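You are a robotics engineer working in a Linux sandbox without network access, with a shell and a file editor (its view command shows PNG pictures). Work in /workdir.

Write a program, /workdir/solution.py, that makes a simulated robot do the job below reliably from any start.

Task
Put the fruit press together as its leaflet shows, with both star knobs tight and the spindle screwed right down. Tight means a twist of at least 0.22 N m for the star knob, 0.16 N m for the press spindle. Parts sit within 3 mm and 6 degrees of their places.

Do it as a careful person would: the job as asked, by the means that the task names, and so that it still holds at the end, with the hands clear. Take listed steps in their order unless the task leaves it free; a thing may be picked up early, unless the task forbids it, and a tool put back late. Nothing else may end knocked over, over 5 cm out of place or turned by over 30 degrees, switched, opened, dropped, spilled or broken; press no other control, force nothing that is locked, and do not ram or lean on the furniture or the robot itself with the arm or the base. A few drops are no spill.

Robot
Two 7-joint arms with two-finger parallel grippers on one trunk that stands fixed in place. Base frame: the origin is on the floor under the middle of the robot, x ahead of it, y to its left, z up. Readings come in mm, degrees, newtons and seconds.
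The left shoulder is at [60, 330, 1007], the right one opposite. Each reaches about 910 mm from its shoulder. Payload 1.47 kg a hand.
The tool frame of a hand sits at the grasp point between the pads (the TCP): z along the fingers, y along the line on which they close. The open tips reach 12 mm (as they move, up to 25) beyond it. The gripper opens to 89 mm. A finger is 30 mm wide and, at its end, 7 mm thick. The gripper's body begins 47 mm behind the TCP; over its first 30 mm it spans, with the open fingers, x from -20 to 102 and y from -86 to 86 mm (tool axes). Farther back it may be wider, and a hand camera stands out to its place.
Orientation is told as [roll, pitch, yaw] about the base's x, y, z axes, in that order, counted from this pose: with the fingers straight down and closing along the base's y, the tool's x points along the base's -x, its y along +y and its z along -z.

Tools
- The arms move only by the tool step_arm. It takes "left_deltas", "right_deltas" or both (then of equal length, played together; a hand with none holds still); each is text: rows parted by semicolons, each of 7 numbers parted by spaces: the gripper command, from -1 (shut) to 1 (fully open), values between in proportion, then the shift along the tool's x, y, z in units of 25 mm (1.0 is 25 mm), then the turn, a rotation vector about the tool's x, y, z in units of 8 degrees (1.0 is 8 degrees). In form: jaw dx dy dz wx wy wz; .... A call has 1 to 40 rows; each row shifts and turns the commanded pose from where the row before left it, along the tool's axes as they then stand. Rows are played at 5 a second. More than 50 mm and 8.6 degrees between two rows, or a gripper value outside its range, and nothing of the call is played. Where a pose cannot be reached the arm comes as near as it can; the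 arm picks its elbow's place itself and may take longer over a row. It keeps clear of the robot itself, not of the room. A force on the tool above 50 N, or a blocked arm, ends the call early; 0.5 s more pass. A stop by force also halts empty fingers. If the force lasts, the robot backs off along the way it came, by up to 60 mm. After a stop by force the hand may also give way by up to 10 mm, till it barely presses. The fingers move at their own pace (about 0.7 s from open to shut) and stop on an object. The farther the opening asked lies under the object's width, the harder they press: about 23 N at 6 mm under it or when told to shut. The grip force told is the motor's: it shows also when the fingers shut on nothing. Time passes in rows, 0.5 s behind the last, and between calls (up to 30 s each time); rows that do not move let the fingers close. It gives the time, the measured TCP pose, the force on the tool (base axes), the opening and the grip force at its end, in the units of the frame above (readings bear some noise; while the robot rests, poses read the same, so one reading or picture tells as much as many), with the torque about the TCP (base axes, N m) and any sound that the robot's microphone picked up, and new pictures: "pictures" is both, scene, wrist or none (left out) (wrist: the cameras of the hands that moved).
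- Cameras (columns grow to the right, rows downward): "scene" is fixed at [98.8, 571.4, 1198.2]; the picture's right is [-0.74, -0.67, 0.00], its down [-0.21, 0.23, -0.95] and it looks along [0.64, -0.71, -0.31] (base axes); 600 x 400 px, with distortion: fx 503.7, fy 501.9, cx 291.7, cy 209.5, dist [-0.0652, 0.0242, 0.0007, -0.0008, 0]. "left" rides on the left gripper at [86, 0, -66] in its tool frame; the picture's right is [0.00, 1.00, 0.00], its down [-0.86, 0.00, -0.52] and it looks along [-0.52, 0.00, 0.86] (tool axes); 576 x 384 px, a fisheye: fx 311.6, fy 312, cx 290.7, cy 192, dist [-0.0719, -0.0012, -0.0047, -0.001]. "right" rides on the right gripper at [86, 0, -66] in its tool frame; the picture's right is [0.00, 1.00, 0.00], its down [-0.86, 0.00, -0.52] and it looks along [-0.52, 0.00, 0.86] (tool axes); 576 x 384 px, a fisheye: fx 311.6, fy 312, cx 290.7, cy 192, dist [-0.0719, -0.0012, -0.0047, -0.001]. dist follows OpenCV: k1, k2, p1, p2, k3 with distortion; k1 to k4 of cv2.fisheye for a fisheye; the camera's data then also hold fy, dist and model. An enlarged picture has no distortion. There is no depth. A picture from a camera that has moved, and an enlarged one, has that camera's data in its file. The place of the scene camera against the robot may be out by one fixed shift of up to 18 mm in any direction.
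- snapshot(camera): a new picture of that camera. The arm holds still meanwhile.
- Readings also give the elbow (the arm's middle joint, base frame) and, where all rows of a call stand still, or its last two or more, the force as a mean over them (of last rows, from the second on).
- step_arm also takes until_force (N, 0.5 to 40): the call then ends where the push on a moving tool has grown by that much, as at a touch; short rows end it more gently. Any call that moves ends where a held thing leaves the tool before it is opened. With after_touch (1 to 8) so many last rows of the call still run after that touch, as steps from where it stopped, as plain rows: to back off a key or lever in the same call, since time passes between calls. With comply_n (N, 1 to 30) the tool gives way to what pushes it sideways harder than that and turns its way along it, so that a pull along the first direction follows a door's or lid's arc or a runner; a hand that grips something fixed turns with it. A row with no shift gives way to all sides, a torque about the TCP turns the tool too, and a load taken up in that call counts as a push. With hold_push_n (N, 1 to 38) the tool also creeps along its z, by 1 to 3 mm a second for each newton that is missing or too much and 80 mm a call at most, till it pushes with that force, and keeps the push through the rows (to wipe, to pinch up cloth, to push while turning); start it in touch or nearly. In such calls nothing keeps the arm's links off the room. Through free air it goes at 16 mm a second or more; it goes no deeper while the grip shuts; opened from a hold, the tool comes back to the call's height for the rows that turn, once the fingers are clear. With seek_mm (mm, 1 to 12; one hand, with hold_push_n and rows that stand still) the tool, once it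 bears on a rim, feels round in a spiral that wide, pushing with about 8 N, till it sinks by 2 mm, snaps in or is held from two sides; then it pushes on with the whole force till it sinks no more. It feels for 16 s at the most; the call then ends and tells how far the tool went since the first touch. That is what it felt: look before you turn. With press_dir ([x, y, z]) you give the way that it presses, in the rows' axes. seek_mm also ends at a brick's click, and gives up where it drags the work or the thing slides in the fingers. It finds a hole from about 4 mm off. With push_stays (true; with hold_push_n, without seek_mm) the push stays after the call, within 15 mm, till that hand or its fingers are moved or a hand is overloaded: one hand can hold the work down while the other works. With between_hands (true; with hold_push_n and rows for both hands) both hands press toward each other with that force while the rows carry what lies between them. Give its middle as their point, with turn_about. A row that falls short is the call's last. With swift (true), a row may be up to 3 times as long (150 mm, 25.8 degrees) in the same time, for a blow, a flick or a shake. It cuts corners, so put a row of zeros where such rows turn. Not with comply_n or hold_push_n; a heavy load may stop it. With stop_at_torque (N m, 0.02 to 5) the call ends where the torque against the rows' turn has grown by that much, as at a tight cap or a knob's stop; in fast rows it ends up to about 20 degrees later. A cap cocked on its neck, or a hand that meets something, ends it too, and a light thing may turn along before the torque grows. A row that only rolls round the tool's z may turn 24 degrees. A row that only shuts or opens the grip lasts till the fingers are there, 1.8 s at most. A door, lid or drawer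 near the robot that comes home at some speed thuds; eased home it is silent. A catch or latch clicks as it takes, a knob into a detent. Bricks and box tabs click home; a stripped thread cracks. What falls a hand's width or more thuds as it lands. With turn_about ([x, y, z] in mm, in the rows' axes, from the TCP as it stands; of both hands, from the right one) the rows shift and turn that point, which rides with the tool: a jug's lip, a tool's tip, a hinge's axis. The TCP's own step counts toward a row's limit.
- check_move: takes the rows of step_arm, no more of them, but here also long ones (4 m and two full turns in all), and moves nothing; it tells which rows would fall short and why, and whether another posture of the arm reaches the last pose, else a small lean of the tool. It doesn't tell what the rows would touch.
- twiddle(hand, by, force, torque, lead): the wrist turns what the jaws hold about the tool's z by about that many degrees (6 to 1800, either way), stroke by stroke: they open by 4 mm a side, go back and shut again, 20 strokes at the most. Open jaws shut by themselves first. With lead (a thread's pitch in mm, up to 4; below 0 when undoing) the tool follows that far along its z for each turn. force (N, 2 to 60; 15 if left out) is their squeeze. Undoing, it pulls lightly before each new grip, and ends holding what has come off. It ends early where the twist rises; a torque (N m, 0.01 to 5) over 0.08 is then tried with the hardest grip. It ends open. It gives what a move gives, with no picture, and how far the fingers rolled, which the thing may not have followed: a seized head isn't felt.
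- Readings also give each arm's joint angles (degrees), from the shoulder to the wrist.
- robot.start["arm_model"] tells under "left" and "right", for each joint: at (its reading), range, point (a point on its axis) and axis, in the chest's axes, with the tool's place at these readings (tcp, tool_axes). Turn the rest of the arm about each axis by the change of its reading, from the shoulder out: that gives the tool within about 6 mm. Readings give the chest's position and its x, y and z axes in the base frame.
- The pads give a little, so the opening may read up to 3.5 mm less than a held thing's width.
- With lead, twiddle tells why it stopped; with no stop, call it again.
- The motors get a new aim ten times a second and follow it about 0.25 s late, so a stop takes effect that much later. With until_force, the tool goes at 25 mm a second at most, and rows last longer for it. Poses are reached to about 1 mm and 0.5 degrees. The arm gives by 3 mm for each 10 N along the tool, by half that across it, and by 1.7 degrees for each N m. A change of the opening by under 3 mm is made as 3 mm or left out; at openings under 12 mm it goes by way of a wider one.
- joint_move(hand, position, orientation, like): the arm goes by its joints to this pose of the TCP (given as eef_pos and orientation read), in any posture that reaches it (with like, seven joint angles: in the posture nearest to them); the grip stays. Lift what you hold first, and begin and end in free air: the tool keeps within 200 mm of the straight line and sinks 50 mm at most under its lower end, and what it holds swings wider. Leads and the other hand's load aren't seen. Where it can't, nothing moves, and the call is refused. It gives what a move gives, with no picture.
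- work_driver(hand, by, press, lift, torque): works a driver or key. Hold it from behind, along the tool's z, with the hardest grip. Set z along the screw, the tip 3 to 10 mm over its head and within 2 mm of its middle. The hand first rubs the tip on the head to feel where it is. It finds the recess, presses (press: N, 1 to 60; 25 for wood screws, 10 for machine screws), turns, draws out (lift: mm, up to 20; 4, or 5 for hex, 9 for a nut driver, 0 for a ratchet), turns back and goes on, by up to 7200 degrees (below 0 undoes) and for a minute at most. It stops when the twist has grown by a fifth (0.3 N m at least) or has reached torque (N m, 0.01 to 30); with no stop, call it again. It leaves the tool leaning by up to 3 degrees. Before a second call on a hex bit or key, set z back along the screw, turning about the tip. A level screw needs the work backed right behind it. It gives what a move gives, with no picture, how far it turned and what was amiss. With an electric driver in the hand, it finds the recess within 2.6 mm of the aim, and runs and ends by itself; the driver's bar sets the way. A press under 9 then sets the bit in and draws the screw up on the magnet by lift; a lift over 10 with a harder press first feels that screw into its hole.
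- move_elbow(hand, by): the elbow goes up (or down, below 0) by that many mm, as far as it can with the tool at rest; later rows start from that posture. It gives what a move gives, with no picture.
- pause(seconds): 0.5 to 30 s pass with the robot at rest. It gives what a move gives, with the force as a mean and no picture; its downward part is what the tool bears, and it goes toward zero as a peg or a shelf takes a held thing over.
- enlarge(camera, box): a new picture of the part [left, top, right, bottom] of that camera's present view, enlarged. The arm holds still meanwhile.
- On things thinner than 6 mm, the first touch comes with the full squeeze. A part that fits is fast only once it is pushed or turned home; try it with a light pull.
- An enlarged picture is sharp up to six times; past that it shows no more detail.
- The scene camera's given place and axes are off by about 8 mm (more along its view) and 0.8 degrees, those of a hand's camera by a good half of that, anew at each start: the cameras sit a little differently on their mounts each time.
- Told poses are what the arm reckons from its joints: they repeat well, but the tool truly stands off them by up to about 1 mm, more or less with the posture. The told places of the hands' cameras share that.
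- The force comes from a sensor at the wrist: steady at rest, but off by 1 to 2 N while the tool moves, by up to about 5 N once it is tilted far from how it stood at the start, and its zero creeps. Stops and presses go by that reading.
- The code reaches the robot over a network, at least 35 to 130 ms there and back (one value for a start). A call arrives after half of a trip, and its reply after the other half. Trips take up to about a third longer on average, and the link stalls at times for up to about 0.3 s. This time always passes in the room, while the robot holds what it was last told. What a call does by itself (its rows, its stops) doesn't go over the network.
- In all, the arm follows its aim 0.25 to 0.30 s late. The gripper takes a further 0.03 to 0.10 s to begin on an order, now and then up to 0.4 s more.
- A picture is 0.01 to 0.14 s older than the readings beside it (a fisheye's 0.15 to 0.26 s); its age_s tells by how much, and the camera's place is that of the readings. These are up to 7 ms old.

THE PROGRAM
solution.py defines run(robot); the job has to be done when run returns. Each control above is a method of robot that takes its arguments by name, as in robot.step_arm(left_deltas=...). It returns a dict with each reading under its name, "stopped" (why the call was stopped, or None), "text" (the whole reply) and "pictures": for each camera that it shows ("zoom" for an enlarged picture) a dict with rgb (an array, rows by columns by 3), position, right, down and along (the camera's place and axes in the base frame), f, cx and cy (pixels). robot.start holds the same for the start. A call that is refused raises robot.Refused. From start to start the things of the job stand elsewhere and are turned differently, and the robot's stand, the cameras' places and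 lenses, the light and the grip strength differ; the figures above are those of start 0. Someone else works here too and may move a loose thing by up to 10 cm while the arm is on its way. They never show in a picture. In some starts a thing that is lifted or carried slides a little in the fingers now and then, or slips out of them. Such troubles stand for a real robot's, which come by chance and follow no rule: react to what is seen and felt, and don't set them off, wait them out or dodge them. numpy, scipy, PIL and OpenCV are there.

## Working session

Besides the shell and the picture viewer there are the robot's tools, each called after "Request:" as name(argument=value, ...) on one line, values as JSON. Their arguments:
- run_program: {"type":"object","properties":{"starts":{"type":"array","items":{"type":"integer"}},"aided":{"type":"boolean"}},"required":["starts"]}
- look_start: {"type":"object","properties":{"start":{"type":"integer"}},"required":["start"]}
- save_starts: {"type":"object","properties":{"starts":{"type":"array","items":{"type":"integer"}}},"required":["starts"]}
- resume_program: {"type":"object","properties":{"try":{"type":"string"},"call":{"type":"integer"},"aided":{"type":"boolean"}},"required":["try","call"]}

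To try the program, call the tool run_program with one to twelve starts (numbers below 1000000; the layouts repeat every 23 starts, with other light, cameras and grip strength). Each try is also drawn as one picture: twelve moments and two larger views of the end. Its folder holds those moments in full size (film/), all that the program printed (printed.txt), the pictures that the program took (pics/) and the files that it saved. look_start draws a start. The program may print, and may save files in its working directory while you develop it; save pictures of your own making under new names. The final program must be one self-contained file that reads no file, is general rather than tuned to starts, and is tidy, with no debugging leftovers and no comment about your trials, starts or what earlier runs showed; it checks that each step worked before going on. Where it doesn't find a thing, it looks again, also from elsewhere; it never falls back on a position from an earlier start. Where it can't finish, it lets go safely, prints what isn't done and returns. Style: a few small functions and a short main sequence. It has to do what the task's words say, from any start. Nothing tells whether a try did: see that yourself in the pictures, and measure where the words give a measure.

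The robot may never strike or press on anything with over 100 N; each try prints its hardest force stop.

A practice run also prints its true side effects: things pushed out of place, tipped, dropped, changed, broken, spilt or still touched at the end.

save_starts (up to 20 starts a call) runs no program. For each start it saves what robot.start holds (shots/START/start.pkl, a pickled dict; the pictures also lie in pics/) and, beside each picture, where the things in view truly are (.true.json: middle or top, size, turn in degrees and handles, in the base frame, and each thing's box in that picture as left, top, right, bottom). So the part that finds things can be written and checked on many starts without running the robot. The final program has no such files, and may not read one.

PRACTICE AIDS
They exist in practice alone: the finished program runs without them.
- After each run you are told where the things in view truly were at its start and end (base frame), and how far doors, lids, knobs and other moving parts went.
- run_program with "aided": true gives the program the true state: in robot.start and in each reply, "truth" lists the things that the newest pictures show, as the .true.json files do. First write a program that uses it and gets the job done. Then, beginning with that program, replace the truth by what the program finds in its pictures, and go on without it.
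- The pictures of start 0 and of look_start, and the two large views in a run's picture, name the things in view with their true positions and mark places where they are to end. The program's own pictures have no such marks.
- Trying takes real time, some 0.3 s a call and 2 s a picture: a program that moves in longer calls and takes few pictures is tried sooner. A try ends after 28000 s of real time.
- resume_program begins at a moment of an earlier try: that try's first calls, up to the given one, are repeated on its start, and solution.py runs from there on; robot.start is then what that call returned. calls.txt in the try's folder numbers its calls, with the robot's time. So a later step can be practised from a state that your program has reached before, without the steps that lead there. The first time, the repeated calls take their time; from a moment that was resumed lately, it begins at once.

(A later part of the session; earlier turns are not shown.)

Request:
run_program(starts=[0,3,4,5,1,2,6,7,8,9,13,10], aided=true)

```text
start 0: the program crashed; ended at 3 s after 1 calls; force stops 0; side effects: none; picture: runs/015_start0/film.png
truly, at the start (base frame, mm): basket stave middle [634.0, 200.0, 796.0], turned -90.0 degrees; basket stave middle [634.0, 162.0, 796.0], turned -90.0 degrees; basket stave middle [634.0, 124.0, 796.0], turned -90.0 degrees; basket stave middle [634.0, 86.0, 796.0], turned -90.0 degrees; basket stave middle [634.0, 48.0, 796.0], turned -90.0 degrees; basket stave middle [634.0, 10.0, 796.0], turned -90.0 degrees; basket stave middle [706.0, 200.0, 796.0], turned -90.0 degrees; basket stave middle [706.0, 162.0, 796.0], turned -90.0 degrees; basket stave middle [706.0, 124.0, 796.0], turned -90.0 degrees; basket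 stave middle [706.0, 86.0, 796.0], turned -90.0 degrees; basket stave middle [706.0, 48.0, 796.0], turned -90.0 degrees; basket stave middle [706.0, 10.0, 796.0], turned -90.0 degrees; basket hoop middle [765.0, -576.0, 749.0], turned 96.0 degrees; pressing plate middle [857.0, 110.0, 782.0], turned -90.0 degrees; press crossbeam middle [540.0, -156.0, 754.0], turned 87.0 degrees; spacer sleeve middle [614.0, -167.0, 770.0], turned 116.0 degrees
truly, at the end (base frame, mm): basket stave middle [634.0, 200.0, 796.0], turned -90.0 degrees; basket stave middle [634.0, 162.0, 796.0], turned -90.0 degrees; basket stave middle [634.0, 124.0, 796.0], turned -90.0 degrees; basket stave middle [634.0, 86.0, 796.0], turned -90.0 degrees; basket stave middle [634.0, 48.0, 796.0], turned -90.0 degrees; basket stave middle [634.0, 10.0, 796.0], turned -90.0 degrees; basket stave middle [706.0, 200.0, 796.0], turned -90.0 degrees; basket stave middle [706.0, 162.0, 796.0], turned -90.0 degrees; basket stave middle [706.0, 124.0, 796.0], turned -90.0 degrees; basket stave middle [706.0, 86.0, 796.0], turned -90.0 degrees; basket stave middle [706.0, 48.0, 796.0], turned -90.0 degrees; basket stave middle [706.0, 10.0, 796.0], turned -90.0 degrees; basket hoop middle [765.0, -576.0, 749.0], turned 96.0 degrees; pressing plate middle [857.0, 110.0, 782.0], turned -90.0 degrees; press crossbeam middle [540.0, -156.0, 754.0], turned 87.0 degrees; spacer sleeve middle [614.0, -167.0, 770.0], turned 116.0 degrees
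Traceback (most recent call last):
  File "solution.py", line 1412, in run
    try: _run(robot)
         ~~~~^^^^^^^
  File "solution.py", line 1312, in run
    get_bearings(bench)
    ~~~~~~~~~~~~^^^^^^^
  File "solution.py", line 1406, in gb
    if not b.things: _gb(b)
                     ~~~^^^
  File "solution.py", line 1011, in get_bearings
    arm.swing_to(bench.parking(arm))
    ~~~~~~~~~~~~^^^^^^^^^^^^^^^^^^^^
  File "solution.py", line 461, in swing_to
    self.read(self.robot.joint_move(hand=self.side, position=goal[:3, 3].tolist(), orientation=angles.tolist(),
              ~~~~~~~~~~~~~~~~~~~~~^^^^^^^^^^^^^^^^^^^^^^^^^^^^^^^^^^^^^^^^^^^^^^^^^^^^^^^^^^^^^^^^^^^^^^^^^^^^
  File "solution.py", line 1340, in f
    log('   ',side[0],'t%.0f'%r['time'],len(k.get(side+'_deltas','').split(';')),{a:b for a,b in k.items() if 'deltas' not in a and n=='step_arm' and a!='press_dir'} or '',r1(r[side+'_eef_pos']),r1(r[side+'_orientation']),'F',r1(r[side+'_wrist_force']),'T',r1(r[side+'_wrist_torque'],2),'w',r[side+'_width'],'j',r1(r[side+'_joint angles'],0),*extra)
    ~~~^^^^^^^^^^^^^^^^^^^^^^^^^^^^^^^^^^^^^^^^^^^^^^^^^^^^^^^^^^^^^^^^^^^^^^^^^^^^^^^^^^^^^^^^^^^^^^^^^^^^^^^^^^^^^^^^^^^^^^^^^^^^^^^^^^^^^^^^^^^^^^^^^^^^^^^^^^^^^^^^^^^^^^^^^^^^^^^^^^^^^^^^^^^^^^^^^^^^^^^^^^^^^^^^^^^^^^^^^^^^^^^^^^^^^^^^^^^^^^^^^^^^^^^^^^^^^^^^^^^^^^^^^^^^^^^^^^^^^^^^^^^^^^^^^^^^^^^^^^^^^^^^^^^^^^^^^^^^^^^^^^^^^^^^^^^^^^^^^^^^^^
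  File "solution.py", line 1324, in log
    print('[%d]'%CALL[0],*a,file=LOGF,flush=True)
    ~~~~~^^^^^^^^^^^^^^^^^^^^^^^^^^^^^^^^^^^^^^^^
TypeError: print() got an unexpected keyword argument 'file'

During handling of the above exception, another exception occurred:

Traceback (most recent call last):
  File "solution.py", line 1413, in run
    except Exception as e: log(traceback.format_exc()); _print('FAIL',repr(e))
                           ~~~^^^^^^^^^^^^^^^^^^^^^^^^
  File "solution.py", line 1324, in log
    print('[%d]'%CALL[0],*a,file=LOGF,flush=True)
    ~~~~~^^^^^^^^^^^^^^^^^^^^^^^^^^^^^^^^^^^^^^^^
TypeError: print() got an unexpected keyword argument 'file'

start 3: the program crashed; ended at 3 s after 1 calls; force stops 0; side effects: none; picture: runs/015_start3/film.png
truly, at the start (base frame, mm): basket stave middle [634.0, 250.0, 796.0], turned -90.0 degrees; basket stave middle [634.0, 212.0, 796.0], turned -90.0 degrees; basket stave middle [634.0, 174.0, 796.0], turned -90.0 degrees; basket stave middle [634.0, 136.0, 796.0], turned -90.0 degrees; basket stave middle [634.0, 98.0, 796.0], turned -90.0 degrees; basket stave middle [634.0, 60.0, 796.0], turned -90.0 degrees; basket stave middle [706.0, 250.0, 796.0], turned -90.0 degrees; basket stave middle [706.0, 212.0, 796.0], turned -90.0 degrees; basket stave middle [706.0, 174.0, 796.0], turned -90.0 degrees; basket stave middle [706.0, 136.0, 796.0], turned -90.0 degrees; basket stave middle [706.0, 98.0, 796.0], turned -90.0 degrees; basket stave middle [706.0, 60.0, 796.0], turned -90.0 degrees; basket hoop middle [807.0, -453.0, 749.0], turned -77.0 degrees; pressing plate middle [823.0, 153.0, 782.0], turned 9.0 degrees; press crossbeam middle [549.0, -123.0, 754.0], turned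 -69.0 degrees; spacer sleeve middle [528.0, 58.0, 770.0], turned 164.0 degrees
truly, at the end (base frame, mm): basket stave middle [634.0, 250.0, 796.0], turned -90.0 degrees; basket stave middle [634.0, 212.0, 796.0], turned -90.0 degrees; basket stave middle [634.0, 174.0, 796.0], turned -90.0 degrees; basket stave middle [634.0, 136.0, 796.0], turned -90.0 degrees; basket stave middle [634.0, 98.0, 796.0], turned -90.0 degrees; basket stave middle [634.0, 60.0, 796.0], turned -90.0 degrees; basket stave middle [706.0, 250.0, 796.0], turned -90.0 degrees; basket stave middle [706.0, 212.0, 796.0], turned -90.0 degrees; basket stave middle [706.0, 174.0, 796.0], turned -90.0 degrees; basket stave middle [706.0, 136.0, 796.0], turned -90.0 degrees; basket stave middle [706.0, 98.0, 796.0], turned -90.0 degrees; basket stave middle [706.0, 60.0, 796.0], turned -90.0 degrees; basket hoop middle [807.0, -453.0, 749.0], turned -77.0 degrees; pressing plate middle [823.0, 153.0, 782.0], turned 9.0 degrees; press crossbeam middle [549.0, -123.0, 754.0], turned -69.0 degrees; spacer sleeve middle [528.0, 58.0, 770.0], turned 164.0 degrees
Traceback (most recent call last):
  File "solution.py", line 1412, in run
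    try: _run(robot)
         ~~~~^^^^^^^
  File "solution.py", line 1312, in run
    get_bearings(bench)
    ~~~~~~~~~~~~^^^^^^^
  File "solution.py", line 1406, in gb
    if not b.things: _gb(b)
                     ~~~^^^
  File "solution.py", line 1011, in get_bearings
    arm.swing_to(bench.parking(arm))
    ~~~~~~~~~~~~^^^^^^^^^^^^^^^^^^^^
  File "solution.py", line 461, in swing_to
    self.read(self.robot.joint_move(hand=self.side, position=goal[:3, 3].tolist(), orientation=angles.tolist(),
              ~~~~~~~~~~~~~~~~~~~~~^^^^^^^^^^^^^^^^^^^^^^^^^^^^^^^^^^^^^^^^^^^^^^^^^^^^^^^^^^^^^^^^^^^^^^^^^^^^
  File "solution.py", line 1340, in f
    log('   ',side[0],'t%.0f'%r['time'],len(k.get(side+'_deltas','').split(';')),{a:b for a,b in k.items() if 'deltas' not in a and n=='step_arm' and a!='press_dir'} or '',r1(r[side+'_eef_pos']),r1(r[side+'_orientation']),'F',r1(r[side+'_wrist_force']),'T',r1(r[side+'_wrist_torque'],2),'w',r[side+'_width'],'j',r1(r[side+'_joint angles'],0),*extra)
    ~~~^^^^^^^^^^^^^^^^^^^^^^^^^^^^^^^^^^^^^^^^^^^^^^^^^^^^^^^^^^^^^^^^^^^^^^^^^^^^^^^^^^^^^^^^^^^^^^^^^^^^^^^^^^^^^^^^^^^^^^^^^^^^^^^^^^^^^^^^^^^^^^^^^^^^^^^^^^^^^^^^^^^^^^^^^^^^^^^^^^^^^^^^^^^^^^^^^^^^^^^^^^^^^^^^^^^^^^^^^^^^^^^^^^^^^^^^^^^^^^^^^^^^^^^^^^^^^^^^^^^^^^^^^^^^^^^^^^^^^^^^^^^^^^^^^^^^^^^^^^^^^^^^^^^^^^^^^^^^^^^^^^^^^^^^^^^^^^^^^^^^^^
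  File "solution.py", line 1324, in log
    print('[%d]'%CALL[0],*a,file=LOGF,flush=True)
    ~~~~~^^^^^^^^^^^^^^^^^^^^^^^^^^^^^^^^^^^^^^^^
TypeError: print() got an unexpected keyword argument 'file'

During handling of the above exception, another exception occurred:

Traceback (most recent call last):
  File "solution.py", line 1413, in run
    except Exception as e: log(traceback.format_exc()); _print('FAIL',repr(e))
                           ~~~^^^^^^^^^^^^^^^^^^^^^^^^
  File "solution.py", line 1324, in log
    print('[%d]'%CALL[0],*a,file=LOGF,flush=True)
    ~~~~~^^^^^^^^^^^^^^^^^^^^^^^^^^^^^^^^^^^^^^^^
TypeError: print() got an unexpected keyword argument 'file'

start 4: the program crashed; ended at 3 s after 1 calls; force stops 0; side effects: none; picture: runs/015_start4/film.png
truly, at the start (base frame, mm): basket stave middle [634.0, 350.0, 796.0], turned -90.0 degrees; basket stave middle [634.0, 312.0, 796.0], turned -90.0 degrees; basket stave middle [634.0, 274.0, 796.0], turned -90.0 degrees; basket stave middle [634.0, 236.0, 796.0], turned -90.0 degrees; basket stave middle [634.0, 198.0, 796.0], turned -90.0 degrees; basket stave middle [634.0, 160.0, 796.0], turned -90.0 degrees; basket stave middle [706.0, 350.0, 796.0], turned -90.0 degrees; basket stave middle [706.0, 312.0, 796.0], turned -90.0 degrees; basket stave middle [706.0, 274.0, 796.0], turned -90.0 degrees; basket stave middle [706.0, 236.0, 796.0], turned -90.0 degrees; basket stave middle [706.0, 198.0, 796.0], turned -90.0 degrees; basket stave middle [706.0, 160.0, 796.0], turned -90.0 degrees; basket hoop middle [759.0, -332.0, 749.0], turned 90.0 degrees; pressing plate middle [942.0, 233.0, 782.0], turned 14.0 degrees; press crossbeam middle [569.0, 16.0, 754.0],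 turned -94.0 degrees; spacer sleeve middle [839.0, 155.0, 770.0], turned 68.0 degrees
truly, at the end (base frame, mm): basket stave middle [634.0, 350.0, 796.0], turned -90.0 degrees; basket stave middle [634.0, 312.0, 796.0], turned -90.0 degrees; basket stave middle [634.0, 274.0, 796.0], turned -90.0 degrees; basket stave middle [634.0, 236.0, 796.0], turned -90.0 degrees; basket stave middle [634.0, 198.0, 796.0], turned -90.0 degrees; basket stave middle [634.0, 160.0, 796.0], turned -90.0 degrees; basket stave middle [706.0, 350.0, 796.0], turned -90.0 degrees; basket stave middle [706.0, 312.0, 796.0], turned -90.0 degrees; basket stave middle [706.0, 274.0, 796.0], turned -90.0 degrees; basket stave middle [706.0, 236.0, 796.0], turned -90.0 degrees; basket stave middle [706.0, 198.0, 796.0], turned -90.0 degrees; basket stave middle [706.0, 160.0, 796.0], turned -90.0 degrees; basket hoop middle [759.0, -332.0, 749.0], turned 90.0 degrees; pressing plate middle [942.0, 233.0, 782.0], turned 14.0 degrees; press crossbeam middle [569.0, 16.0, 754.0], turned -94.0 degrees; spacer sleeve middle [839.0, 155.0, 770.0], turned 68.0 degrees
Traceback (most recent call last):
  File "solution.py", line 1412, in run
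    try: _run(robot)
         ~~~~^^^^^^^
  File "solution.py", line 1312, in run
    get_bearings(bench)
    ~~~~~~~~~~~~^^^^^^^
  File "solution.py", line 1406, in gb
    if not b.things: _gb(b)
                     ~~~^^^
  File "solution.py", line 1011, in get_bearings
    arm.swing_to(bench.parking(arm))
    ~~~~~~~~~~~~^^^^^^^^^^^^^^^^^^^^
  File "solution.py", line 461, in swing_to
    self.read(self.robot.joint_move(hand=self.side, position=goal[:3, 3].tolist(), orientation=angles.tolist(),
              ~~~~~~~~~~~~~~~~~~~~~^^^^^^^^^^^^^^^^^^^^^^^^^^^^^^^^^^^^^^^^^^^^^^^^^^^^^^^^^^^^^^^^^^^^^^^^^^^^
  File "solution.py", line 1340, in f
    log('   ',side[0],'t%.0f'%r['time'],len(k.get(side+'_deltas','').split(';')),{a:b for a,b in k.items() if 'deltas' not in a and n=='step_arm' and a!='press_dir'} or '',r1(r[side+'_eef_pos']),r1(r[side+'_orientation']),'F',r1(r[side+'_wrist_force']),'T',r1(r[side+'_wrist_torque'],2),'w',r[side+'_width'],'j',r1(r[side+'_joint angles'],0),*extra)
    ~~~^^^^^^^^^^^^^^^^^^^^^^^^^^^^^^^^^^^^^^^^^^^^^^^^^^^^^^^^^^^^^^^^^^^^^^^^^^^^^^^^^^^^^^^^^^^^^^^^^^^^^^^^^^^^^^^^^^^^^^^^^^^^^^^^^^^^^^^^^^^^^^^^^^^^^^^^^^^^^^^^^^^^^^^^^^^^^^^^^^^^^^^^^^^^^^^^^^^^^^^^^^^^^^^^^^^^^^^^^^^^^^^^^^^^^^^^^^^^^^^^^^^^^^^^^^^^^^^^^^^^^^^^^^^^^^^^^^^^^^^^^^^^^^^^^^^^^^^^^^^^^^^^^^^^^^^^^^^^^^^^^^^^^^^^^^^^^^^^^^^^^^
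  File "solution.py", line 1324, in log
    print('[%d]'%CALL[0],*a,file=LOGF,flush=True)
    ~~~~~^^^^^^^^^^^^^^^^^^^^^^^^^^^^^^^^^^^^^^^^
TypeError: print() got an unexpected keyword argument 'file'

During handling of the above exception, another exception occurred:

Traceback (most recent call last):
  File "solution.py", line 1413, in run
    except Exception as e: log(traceback.format_exc()); _print('FAIL',repr(e))
                           ~~~^^^^^^^^^^^^^^^^^^^^^^^^
  File "solution.py", line 1324, in log
    print('[%d]'%CALL[0],*a,file=LOGF,flush=True)
    ~~~~~^^^^^^^^^^^^^^^^^^^^^^^^^^^^^^^^^^^^^^^^
TypeError: print() got an unexpected keyword argument 'file'

start 5: the program crashed; ended at 3 s after 1 calls; force stops 0; side effects: none; picture: runs/015_start5/film.png
truly, at the start (base frame, mm): basket stave middle [634.0, 200.0, 796.0], turned -90.0 degrees; basket stave middle [634.0, 162.0, 796.0], turned -90.0 degrees; basket stave middle [634.0, 124.0, 796.0], turned -90.0 degrees; basket stave middle [634.0, 86.0, 796.0], turned -90.0 degrees; basket stave middle [634.0, 48.0, 796.0], turned -90.0 degrees; basket stave middle [634.0, 10.0, 796.0], turned -90.0 degrees; basket stave middle [706.0, 200.0, 796.0], turned -90.0 degrees; basket stave middle [706.0, 162.0, 796.0], turned -90.0 degrees; basket stave middle [706.0, 124.0, 796.0], turned -90.0 degrees; basket stave middle [706.0, 86.0, 796.0], turned -90.0 degrees; basket stave middle [706.0, 48.0, 796.0], turned -90.0 degrees; basket stave middle [706.0, 10.0, 796.0], turned -90.0 degrees; basket hoop middle [814.0, -456.0, 749.0], turned 159.0 degrees; pressing plate middle [559.0, 158.0, 782.0], turned 1.0 degrees; press crossbeam middle [562.0, -266.0, 754.0], turned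 -90.0 degrees; spacer sleeve middle [769.0, -1.0, 770.0], turned 56.0 degrees
truly, at the end (base frame, mm): basket stave middle [634.0, 200.0, 796.0], turned -90.0 degrees; basket stave middle [634.0, 162.0, 796.0], turned -90.0 degrees; basket stave middle [634.0, 124.0, 796.0], turned -90.0 degrees; basket stave middle [634.0, 86.0, 796.0], turned -90.0 degrees; basket stave middle [634.0, 48.0, 796.0], turned -90.0 degrees; basket stave middle [634.0, 10.0, 796.0], turned -90.0 degrees; basket stave middle [706.0, 200.0, 796.0], turned -90.0 degrees; basket stave middle [706.0, 162.0, 796.0], turned -90.0 degrees; basket stave middle [706.0, 124.0, 796.0], turned -90.0 degrees; basket stave middle [706.0, 86.0, 796.0], turned -90.0 degrees; basket stave middle [706.0, 48.0, 796.0], turned -90.0 degrees; basket stave middle [706.0, 10.0, 796.0], turned -90.0 degrees; basket hoop middle [814.0, -456.0, 749.0], turned 159.0 degrees; pressing plate middle [559.0, 158.0, 782.0], turned 1.0 degrees; press crossbeam middle [562.0, -266.0, 754.0], turned -90.0 degrees; spacer sleeve middle [769.0, -1.0, 770.0], turned 56.0 degrees
Traceback (most recent call last):
  File "solution.py", line 1412, in run
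    try: _run(robot)
         ~~~~^^^^^^^
  File "solution.py", line 1312, in run
    get_bearings(bench)
    ~~~~~~~~~~~~^^^^^^^
  File "solution.py", line 1406, in gb
    if not b.things: _gb(b)
                     ~~~^^^
  File "solution.py", line 1011, in get_bearings
    arm.swing_to(bench.parking(arm))
    ~~~~~~~~~~~~^^^^^^^^^^^^^^^^^^^^
  File "solution.py", line 461, in swing_to
    self.read(self.robot.joint_move(hand=self.side, position=goal[:3, 3].tolist(), orientation=angles.tolist(),
              ~~~~~~~~~~~~~~~~~~~~~^^^^^^^^^^^^^^^^^^^^^^^^^^^^^^^^^^^^^^^^^^^^^^^^^^^^^^^^^^^^^^^^^^^^^^^^^^^^
  File "solution.py", line 1340, in f
    log('   ',side[0],'t%.0f'%r['time'],len(k.get(side+'_deltas','').split(';')),{a:b for a,b in k.items() if 'deltas' not in a and n=='step_arm' and a!='press_dir'} or '',r1(r[side+'_eef_pos']),r1(r[side+'_orientation']),'F',r1(r[side+'_wrist_force']),'T',r1(r[side+'_wrist_torque'],2),'w',r[side+'_width'],'j',r1(r[side+'_joint angles'],0),*extra)
    ~~~^^^^^^^^^^^^^^^^^^^^^^^^^^^^^^^^^^^^^^^^^^^^^^^^^^^^^^^^^^^^^^^^^^^^^^^^^^^^^^^^^^^^^^^^^^^^^^^^^^^^^^^^^^^^^^^^^^^^^^^^^^^^^^^^^^^^^^^^^^^^^^^^^^^^^^^^^^^^^^^^^^^^^^^^^^^^^^^^^^^^^^^^^^^^^^^^^^^^^^^^^^^^^^^^^^^^^^^^^^^^^^^^^^^^^^^^^^^^^^^^^^^^^^^^^^^^^^^^^^^^^^^^^^^^^^^^^^^^^^^^^^^^^^^^^^^^^^^^^^^^^^^^^^^^^^^^^^^^^^^^^^^^^^^^^^^^^^^^^^^^^^
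  File "solution.py", line 1324, in log
    print('[%d]'%CALL[0],*a,file=LOGF,flush=True)
    ~~~~~^^^^^^^^^^^^^^^^^^^^^^^^^^^^^^^^^^^^^^^^
TypeError: print() got an unexpected keyword argument 'file'

During handling of the above exception, another exception occurred:

Traceback (most recent call last):
  File "solution.py", line 1413, in run
    except Exception as e: log(traceback.format_exc()); _print('FAIL',repr(e))
                           ~~~^^^^^^^^^^^^^^^^^^^^^^^^
  File "solution.py", line 1324, in log
    print('[%d]'%CALL[0],*a,file=LOGF,flush=True)
    ~~~~~^^^^^^^^^^^^^^^^^^^^^^^^^^^^^^^^^^^^^^^^
TypeError: print() got an unexpected keyword argument 'file'

start 1: the program crashed; ended at 3 s after 1 calls; force stops 0; side effects: none; picture: runs/015_start1/film.png
truly, at the start (base frame, mm): basket stave middle [634.0, 300.0, 796.0], turned -90.0 degrees; basket stave middle [634.0, 262.0, 796.0], turned -90.0 degrees; basket stave middle [634.0, 224.0, 796.0], turned -90.0 degrees; basket stave middle [634.0, 186.0, 796.0], turned -90.0 degrees; basket stave middle [634.0, 148.0, 796.0], turned -90.0 degrees; basket stave middle [634.0, 110.0, 796.0], turned -90.0 degrees; basket stave middle [706.0, 300.0, 796.0], turned -90.0 degrees; basket stave middle [706.0, 262.0, 796.0], turned -90.0 degrees; basket stave middle [706.0, 224.0, 796.0], turned -90.0 degrees; basket stave middle [706.0, 186.0, 796.0], turned -90.0 degrees; basket stave middle [706.0, 148.0, 796.0], turned -90.0 degrees; basket stave middle [706.0, 110.0, 796.0], turned -90.0 degrees; basket hoop middle [804.0, -349.0, 749.0], turned 16.0 degrees; pressing plate middle [908.0, 213.0, 782.0], turned -119.0 degrees; press crossbeam middle [562.0, -51.0, 754.0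], turned -95.0 degrees; spacer sleeve middle [598.0, 395.0, 770.0], turned 135.0 degrees
truly, at the end (base frame, mm): basket stave middle [634.0, 300.0, 796.0], turned -90.0 degrees; basket stave middle [634.0, 262.0, 796.0], turned -90.0 degrees; basket stave middle [634.0, 224.0, 796.0], turned -90.0 degrees; basket stave middle [634.0, 186.0, 796.0], turned -90.0 degrees; basket stave middle [634.0, 148.0, 796.0], turned -90.0 degrees; basket stave middle [634.0, 110.0, 796.0], turned -90.0 degrees; basket stave middle [706.0, 300.0, 796.0], turned -90.0 degrees; basket stave middle [706.0, 262.0, 796.0], turned -90.0 degrees; basket stave middle [706.0, 224.0, 796.0], turned -90.0 degrees; basket stave middle [706.0, 186.0, 796.0], turned -90.0 degrees; basket stave middle [706.0, 148.0, 796.0], turned -90.0 degrees; basket stave middle [706.0, 110.0, 796.0], turned -90.0 degrees; basket hoop middle [804.0, -349.0, 749.0], turned 16.0 degrees; pressing plate middle [908.0, 213.0, 782.0], turned -119.0 degrees; press crossbeam middle [562.0, -51.0, 754.0], turned -95.0 degrees; spacer sleeve middle [598.0, 395.0, 770.0], turned 135.0 degrees
Traceback (most recent call last):
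  File "solution.py", line 1412, in run
    try: _run(robot)
         ~~~~^^^^^^^
  File "solution.py", line 1312, in run
    get_bearings(bench)
    ~~~~~~~~~~~~^^^^^^^
  File "solution.py", line 1406, in gb
    if not b.things: _gb(b)
                     ~~~^^^
  File "solution.py", line 1011, in get_bearings
    arm.swing_to(bench.parking(arm))
    ~~~~~~~~~~~~^^^^^^^^^^^^^^^^^^^^
  File "solution.py", line 461, in swing_to
    self.read(self.robot.joint_move(hand=self.side, position=goal[:3, 3].tolist(), orientation=angles.tolist(),
              ~~~~~~~~~~~~~~~~~~~~~^^^^^^^^^^^^^^^^^^^^^^^^^^^^^^^^^^^^^^^^^^^^^^^^^^^^^^^^^^^^^^^^^^^^^^^^^^^^
  File "solution.py", line 1340, in f
    log('   ',side[0],'t%.0f'%r['time'],len(k.get(side+'_deltas','').split(';')),{a:b for a,b in k.items() if 'deltas' not in a and n=='step_arm' and a!='press_dir'} or '',r1(r[side+'_eef_pos']),r1(r[side+'_orientation']),'F',r1(r[side+'_wrist_force']),'T',r1(r[side+'_wrist_torque'],2),'w',r[side+'_width'],'j',r1(r[side+'_joint angles'],0),*extra)
    ~~~^^^^^^^^^^^^^^^^^^^^^^^^^^^^^^^^^^^^^^^^^^^^^^^^^^^^^^^^^^^^^^^^^^^^^^^^^^^^^^^^^^^^^^^^^^^^^^^^^^^^^^^^^^^^^^^^^^^^^^^^^^^^^^^^^^^^^^^^^^^^^^^^^^^^^^^^^^^^^^^^^^^^^^^^^^^^^^^^^^^^^^^^^^^^^^^^^^^^^^^^^^^^^^^^^^^^^^^^^^^^^^^^^^^^^^^^^^^^^^^^^^^^^^^^^^^^^^^^^^^^^^^^^^^^^^^^^^^^^^^^^^^^^^^^^^^^^^^^^^^^^^^^^^^^^^^^^^^^^^^^^^^^^^^^^^^^^^^^^^^^^^
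  File "solution.py", line 1324, in log
    print('[%d]'%CALL[0],*a,file=LOGF,flush=True)
    ~~~~~^^^^^^^^^^^^^^^^^^^^^^^^^^^^^^^^^^^^^^^^
TypeError: print() got an unexpected keyword argument 'file'

During handling of the above exception, another exception occurred:

Traceback (most recent call last):
  File "solution.py", line 1413, in run
    except Exception as e: log(traceback.format_exc()); _print('FAIL',repr(e))
                           ~~~^^^^^^^^^^^^^^^^^^^^^^^^
  File "solution.py", line 1324, in log
    print('[%d]'%CALL[0],*a,file=LOGF,flush=True)
    ~~~~~^^^^^^^^^^^^^^^^^^^^^^^^^^^^^^^^^^^^^^^^
TypeError: print() got an unexpected keyword argument 'file'

start 2: the program crashed; ended at 3 s after 1 calls; force stops 0; side effects: none; picture: runs/015_start2/film.png
truly, at the start (base frame, mm): basket stave middle [634.0, 300.0, 796.0], turned -90.0 degrees; basket stave middle [634.0, 262.0, 796.0], turned -90.0 degrees; basket stave middle [634.0, 224.0, 796.0], turned -90.0 degrees; basket stave middle [634.0, 186.0, 796.0], turned -90.0 degrees; basket stave middle [634.0, 148.0, 796.0], turned -90.0 degrees; basket stave middle [634.0, 110.0, 796.0], turned -90.0 degrees; basket stave middle [706.0, 300.0, 796.0], turned -90.0 degrees; basket stave middle [706.0, 262.0, 796.0], turned -90.0 degrees; basket stave middle [706.0, 224.0, 796.0], turned -90.0 degrees; basket stave middle [706.0, 186.0, 796.0], turned -90.0 degrees; basket stave middle [706.0, 148.0, 796.0], turned -90.0 degrees; basket stave middle [706.0, 110.0, 796.0], turned -90.0 degrees; basket hoop middle [786.0, -358.0, 749.0], turned 160.0 degrees; pressing plate middle [884.0, 251.0, 782.0], turned -135.0 degrees; press crossbeam middle [545.0, -54.0, 754.0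], turned -98.0 degrees; spacer sleeve middle [523.0, 122.0, 770.0], turned 20.0 degrees
truly, at the end (base frame, mm): basket stave middle [634.0, 300.0, 796.0], turned -90.0 degrees; basket stave middle [634.0, 262.0, 796.0], turned -90.0 degrees; basket stave middle [634.0, 224.0, 796.0], turned -90.0 degrees; basket stave middle [634.0, 186.0, 796.0], turned -90.0 degrees; basket stave middle [634.0, 148.0, 796.0], turned -90.0 degrees; basket stave middle [634.0, 110.0, 796.0], turned -90.0 degrees; basket stave middle [706.0, 300.0, 796.0], turned -90.0 degrees; basket stave middle [706.0, 262.0, 796.0], turned -90.0 degrees; basket stave middle [706.0, 224.0, 796.0], turned -90.0 degrees; basket stave middle [706.0, 186.0, 796.0], turned -90.0 degrees; basket stave middle [706.0, 148.0, 796.0], turned -90.0 degrees; basket stave middle [706.0, 110.0, 796.0], turned -90.0 degrees; basket hoop middle [786.0, -358.0, 749.0], turned 160.0 degrees; pressing plate middle [884.0, 251.0, 782.0], turned -135.0 degrees; press crossbeam middle [545.0, -54.0, 754.0], turned -98.0 degrees; spacer sleeve middle [523.0, 122.0, 770.0], turned 20.0 degrees
Traceback (most recent call last):
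  File "solution.py", line 1412, in run
    try: _run(robot)
         ~~~~^^^^^^^
  File "solution.py", line 1312, in run
    get_bearings(bench)
    ~~~~~~~~~~~~^^^^^^^
  File "solution.py", line 1406, in gb
    if not b.things: _gb(b)
                     ~~~^^^
  File "solution.py", line 1011, in get_bearings
    arm.swing_to(bench.parking(arm))
    ~~~~~~~~~~~~^^^^^^^^^^^^^^^^^^^^
  File "solution.py", line 461, in swing_to
    self.read(self.robot.joint_move(hand=self.side, position=goal[:3, 3].tolist(), orientation=angles.tolist(),
              ~~~~~~~~~~~~~~~~~~~~~^^^^^^^^^^^^^^^^^^^^^^^^^^^^^^^^^^^^^^^^^^^^^^^^^^^^^^^^^^^^^^^^^^^^^^^^^^^^
  File "solution.py", line 1340, in f
    log('   ',side[0],'t%.0f'%r['time'],len(k.get(side+'_deltas','').split(';')),{a:b for a,b in k.items() if 'deltas' not in a and n=='step_arm' and a!='press_dir'} or '',r1(r[side+'_eef_pos']),r1(r[side+'_orientation']),'F',r1(r[side+'_wrist_force']),'T',r1(r[side+'_wrist_torque'],2),'w',r[side+'_width'],'j',r1(r[side+'_joint angles'],0),*extra)
    ~~~^^^^^^^^^^^^^^^^^^^^^^^^^^^^^^^^^^^^^^^^^^^^^^^^^^^^^^^^^^^^^^^^^^^^^^^^^^^^^^^^^^^^^^^^^^^^^^^^^^^^^^^^^^^^^^^^^^^^^^^^^^^^^^^^^^^^^^^^^^^^^^^^^^^^^^^^^^^^^^^^^^^^^^^^^^^^^^^^^^^^^^^^^^^^^^^^^^^^^^^^^^^^^^^^^^^^^^^^^^^^^^^^^^^^^^^^^^^^^^^^^^^^^^^^^^^^^^^^^^^^^^^^^^^^^^^^^^^^^^^^^^^^^^^^^^^^^^^^^^^^^^^^^^^^^^^^^^^^^^^^^^^^^^^^^^^^^^^^^^^^^^
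  File "solution.py", line 1324, in log
    print('[%d]'%CALL[0],*a,file=LOGF,flush=True)
    ~~~~~^^^^^^^^^^^^^^^^^^^^^^^^^^^^^^^^^^^^^^^^
TypeError: print() got an unexpected keyword argument 'file'

During handling of the above exception, another exception occurred:

Traceback (most recent call last):
  File "solution.py", line 1413, in run
    except Exception as e: log(traceback.format_exc()); _print('FAIL',repr(e))
                           ~~~^^^^^^^^^^^^^^^^^^^^^^^^
  File "solution.py", line 1324, in log
    print('[%d]'%CALL[0],*a,file=LOGF,flush=True)
    ~~~~~^^^^^^^^^^^^^^^^^^^^^^^^^^^^^^^^^^^^^^^^
TypeError: print() got an unexpected keyword argument 'file'

start 6: the program crashed; ended at 3 s after 1 calls; force stops 0; side effects: none; picture: runs/015_start6/film.png
truly, at the start (base frame, mm): basket stave middle [634.0, 300.0, 796.0], turned -90.0 degrees; basket stave middle [634.0, 262.0, 796.0], turned -90.0 degrees; basket stave middle [634.0, 224.0, 796.0], turned -90.0 degrees; basket stave middle [634.0, 186.0, 796.0], turned -90.0 degrees; basket stave middle [634.0, 148.0, 796.0], turned -90.0 degrees; basket stave middle [634.0, 110.0, 796.0], turned -90.0 degrees; basket stave middle [706.0, 300.0, 796.0], turned -90.0 degrees; basket stave middle [706.0, 262.0, 796.0], turned -90.0 degrees; basket stave middle [706.0, 224.0, 796.0], turned -90.0 degrees; basket stave middle [706.0, 186.0, 796.0], turned -90.0 degrees; basket stave middle [706.0, 148.0, 796.0], turned -90.0 degrees; basket stave middle [706.0, 110.0, 796.0], turned -90.0 degrees; basket hoop middle [826.0, -373.0, 749.0], turned 92.0 degrees; pressing plate middle [841.0, 192.0, 782.0], turned 172.0 degrees; press crossbeam middle [580.0, -88.0, 754.0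], turned -89.0 degrees; spacer sleeve middle [504.0, -33.0, 770.0], turned 27.0 degrees
truly, at the end (base frame, mm): basket stave middle [634.0, 300.0, 796.0], turned -90.0 degrees; basket stave middle [634.0, 262.0, 796.0], turned -90.0 degrees; basket stave middle [634.0, 224.0, 796.0], turned -90.0 degrees; basket stave middle [634.0, 186.0, 796.0], turned -90.0 degrees; basket stave middle [634.0, 148.0, 796.0], turned -90.0 degrees; basket stave middle [634.0, 110.0, 796.0], turned -90.0 degrees; basket stave middle [706.0, 300.0, 796.0], turned -90.0 degrees; basket stave middle [706.0, 262.0, 796.0], turned -90.0 degrees; basket stave middle [706.0, 224.0, 796.0], turned -90.0 degrees; basket stave middle [706.0, 186.0, 796.0], turned -90.0 degrees; basket stave middle [706.0, 148.0, 796.0], turned -90.0 degrees; basket stave middle [706.0, 110.0, 796.0], turned -90.0 degrees; basket hoop middle [826.0, -373.0, 749.0], turned 92.0 degrees; pressing plate middle [841.0, 192.0, 782.0], turned 172.0 degrees; press crossbeam middle [580.0, -88.0, 754.0], turned -89.0 degrees; spacer sleeve middle [504.0, -33.0, 770.0], turned 27.0 degrees
Traceback (most recent call last):
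  File "solution.py", line 1412, in run
    try: _run(robot)
         ~~~~^^^^^^^
  File "solution.py", line 1312, in run
    get_bearings(bench)
    ~~~~~~~~~~~~^^^^^^^
  File "solution.py", line 1406, in gb
    if not b.things: _gb(b)
                     ~~~^^^
  File "solution.py", line 1011, in get_bearings
    arm.swing_to(bench.parking(arm))
    ~~~~~~~~~~~~^^^^^^^^^^^^^^^^^^^^
  File "solution.py", line 461, in swing_to
    self.read(self.robot.joint_move(hand=self.side, position=goal[:3, 3].tolist(), orientation=angles.tolist(),
              ~~~~~~~~~~~~~~~~~~~~~^^^^^^^^^^^^^^^^^^^^^^^^^^^^^^^^^^^^^^^^^^^^^^^^^^^^^^^^^^^^^^^^^^^^^^^^^^^^
  File "solution.py", line 1340, in f
    log('   ',side[0],'t%.0f'%r['time'],len(k.get(side+'_deltas','').split(';')),{a:b for a,b in k.items() if 'deltas' not in a and n=='step_arm' and a!='press_dir'} or '',r1(r[side+'_eef_pos']),r1(r[side+'_orientation']),'F',r1(r[side+'_wrist_force']),'T',r1(r[side+'_wrist_torque'],2),'w',r[side+'_width'],'j',r1(r[side+'_joint angles'],0),*extra)
    ~~~^^^^^^^^^^^^^^^^^^^^^^^^^^^^^^^^^^^^^^^^^^^^^^^^^^^^^^^^^^^^^^^^^^^^^^^^^^^^^^^^^^^^^^^^^^^^^^^^^^^^^^^^^^^^^^^^^^^^^^^^^^^^^^^^^^^^^^^^^^^^^^^^^^^^^^^^^^^^^^^^^^^^^^^^^^^^^^^^^^^^^^^^^^^^^^^^^^^^^^^^^^^^^^^^^^^^^^^^^^^^^^^^^^^^^^^^^^^^^^^^^^^^^^^^^^^^^^^^^^^^^^^^^^^^^^^^^^^^^^^^^^^^^^^^^^^^^^^^^^^^^^^^^^^^^^^^^^^^^^^^^^^^^^^^^^^^^^^^^^^^^^
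  File "solution.py", line 1324, in log
    print('[%d]'%CALL[0],*a,file=LOGF,flush=True)
    ~~~~~^^^^^^^^^^^^^^^^^^^^^^^^^^^^^^^^^^^^^^^^
TypeError: print() got an unexpected keyword argument 'file'

During handling of the above exception, another exception occurred:

Traceback (most recent call last):
  File "solution.py", line 1413, in run
    except Exception as e: log(traceback.format_exc()); _print('FAIL',repr(e))
                           ~~~^^^^^^^^^^^^^^^^^^^^^^^^
  File "solution.py", line 1324, in log
    print('[%d]'%CALL[0],*a,file=LOGF,flush=True)
    ~~~~~^^^^^^^^^^^^^^^^^^^^^^^^^^^^^^^^^^^^^^^^
TypeError: print() got an unexpected keyword argument 'file'

start 7: the program crashed; ended at 3 s after 1 calls; force stops 0; side effects: none; picture: runs/015_start7/film.png
truly, at the start (base frame, mm): basket stave middle [634.0, 250.0, 796.0], turned -90.0 degrees; basket stave middle [634.0, 212.0, 796.0], turned -90.0 degrees; basket stave middle [634.0, 174.0, 796.0], turned -90.0 degrees; basket stave middle [634.0, 136.0, 796.0], turned -90.0 degrees; basket stave middle [634.0, 98.0, 796.0], turned -90.0 degrees; basket stave middle [634.0, 60.0, 796.0], turned -90.0 degrees; basket stave middle [706.0, 250.0, 796.0], turned -90.0 degrees; basket stave middle [706.0, 212.0, 796.0], turned -90.0 degrees; basket stave middle [706.0, 174.0, 796.0], turned -90.0 degrees; basket stave middle [706.0, 136.0, 796.0], turned -90.0 degrees; basket stave middle [706.0, 98.0, 796.0], turned -90.0 degrees; basket stave middle [706.0, 60.0, 796.0], turned -90.0 degrees; basket hoop middle [798.0, -435.0, 749.0], turned 159.0 degrees; pressing plate middle [907.0, 159.0, 782.0], turned -75.0 degrees; press crossbeam middle [540.0, -145.0, 754.0],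 turned 99.0 degrees; spacer sleeve middle [552.0, 87.0, 770.0], turned -52.0 degrees
truly, at the end (base frame, mm): basket stave middle [634.0, 250.0, 796.0], turned -90.0 degrees; basket stave middle [634.0, 212.0, 796.0], turned -90.0 degrees; basket stave middle [634.0, 174.0, 796.0], turned -90.0 degrees; basket stave middle [634.0, 136.0, 796.0], turned -90.0 degrees; basket stave middle [634.0, 98.0, 796.0], turned -90.0 degrees; basket stave middle [634.0, 60.0, 796.0], turned -90.0 degrees; basket stave middle [706.0, 250.0, 796.0], turned -90.0 degrees; basket stave middle [706.0, 212.0, 796.0], turned -90.0 degrees; basket stave middle [706.0, 174.0, 796.0], turned -90.0 degrees; basket stave middle [706.0, 136.0, 796.0], turned -90.0 degrees; basket stave middle [706.0, 98.0, 796.0], turned -90.0 degrees; basket stave middle [706.0, 60.0, 796.0], turned -90.0 degrees; basket hoop middle [798.0, -435.0, 749.0], turned 159.0 degrees; pressing plate middle [907.0, 159.0, 782.0], turned -75.0 degrees; press crossbeam middle [540.0, -145.0, 754.0], turned 99.0 degrees; spacer sleeve middle [552.0, 87.0, 770.0], turned -52.0 degrees
Traceback (most recent call last):
  File "solution.py", line 1412, in run
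    try: _run(robot)
         ~~~~^^^^^^^
  File "solution.py", line 1312, in run
    get_bearings(bench)
    ~~~~~~~~~~~~^^^^^^^
  File "solution.py", line 1406, in gb
    if not b.things: _gb(b)
                     ~~~^^^
  File "solution.py", line 1011, in get_bearings
    arm.swing_to(bench.parking(arm))
    ~~~~~~~~~~~~^^^^^^^^^^^^^^^^^^^^
  File "solution.py", line 461, in swing_to
    self.read(self.robot.joint_move(hand=self.side, position=goal[:3, 3].tolist(), orientation=angles.tolist(),
              ~~~~~~~~~~~~~~~~~~~~~^^^^^^^^^^^^^^^^^^^^^^^^^^^^^^^^^^^^^^^^^^^^^^^^^^^^^^^^^^^^^^^^^^^^^^^^^^^^
  File "solution.py", line 1340, in f
    log('   ',side[0],'t%.0f'%r['time'],len(k.get(side+'_deltas','').split(';')),{a:b for a,b in k.items() if 'deltas' not in a and n=='step_arm' and a!='press_dir'} or '',r1(r[side+'_eef_pos']),r1(r[side+'_orientation']),'F',r1(r[side+'_wrist_force']),'T',r1(r[side+'_wrist_torque'],2),'w',r[side+'_width'],'j',r1(r[side+'_joint angles'],0),*extra)
    ~~~^^^^^^^^^^^^^^^^^^^^^^^^^^^^^^^^^^^^^^^^^^^^^^^^^^^^^^^^^^^^^^^^^^^^^^^^^^^^^^^^^^^^^^^^^^^^^^^^^^^^^^^^^^^^^^^^^^^^^^^^^^^^^^^^^^^^^^^^^^^^^^^^^^^^^^^^^^^^^^^^^^^^^^^^^^^^^^^^^^^^^^^^^^^^^^^^^^^^^^^^^^^^^^^^^^^^^^^^^^^^^^^^^^^^^^^^^^^^^^^^^^^^^^^^^^^^^^^^^^^^^^^^^^^^^^^^^^^^^^^^^^^^^^^^^^^^^^^^^^^^^^^^^^^^^^^^^^^^^^^^^^^^^^^^^^^^^^^^^^^^^^
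  File "solution.py", line 1324, in log
    print('[%d]'%CALL[0],*a,file=LOGF,flush=True)
    ~~~~~^^^^^^^^^^^^^^^^^^^^^^^^^^^^^^^^^^^^^^^^
TypeError: print() got an unexpected keyword argument 'file'

During handling of the above exception, another exception occurred:

Traceback (most recent call last):
  File "solution.py", line 1413, in run
    except Exception as e: log(traceback.format_exc()); _print('FAIL',repr(e))
                           ~~~^^^^^^^^^^^^^^^^^^^^^^^^
  File "solution.py", line 1324, in log
    print('[%d]'%CALL[0],*a,file=LOGF,flush=True)
    ~~~~~^^^^^^^^^^^^^^^^^^^^^^^^^^^^^^^^^^^^^^^^
TypeError: print() got an unexpected keyword argument 'file'

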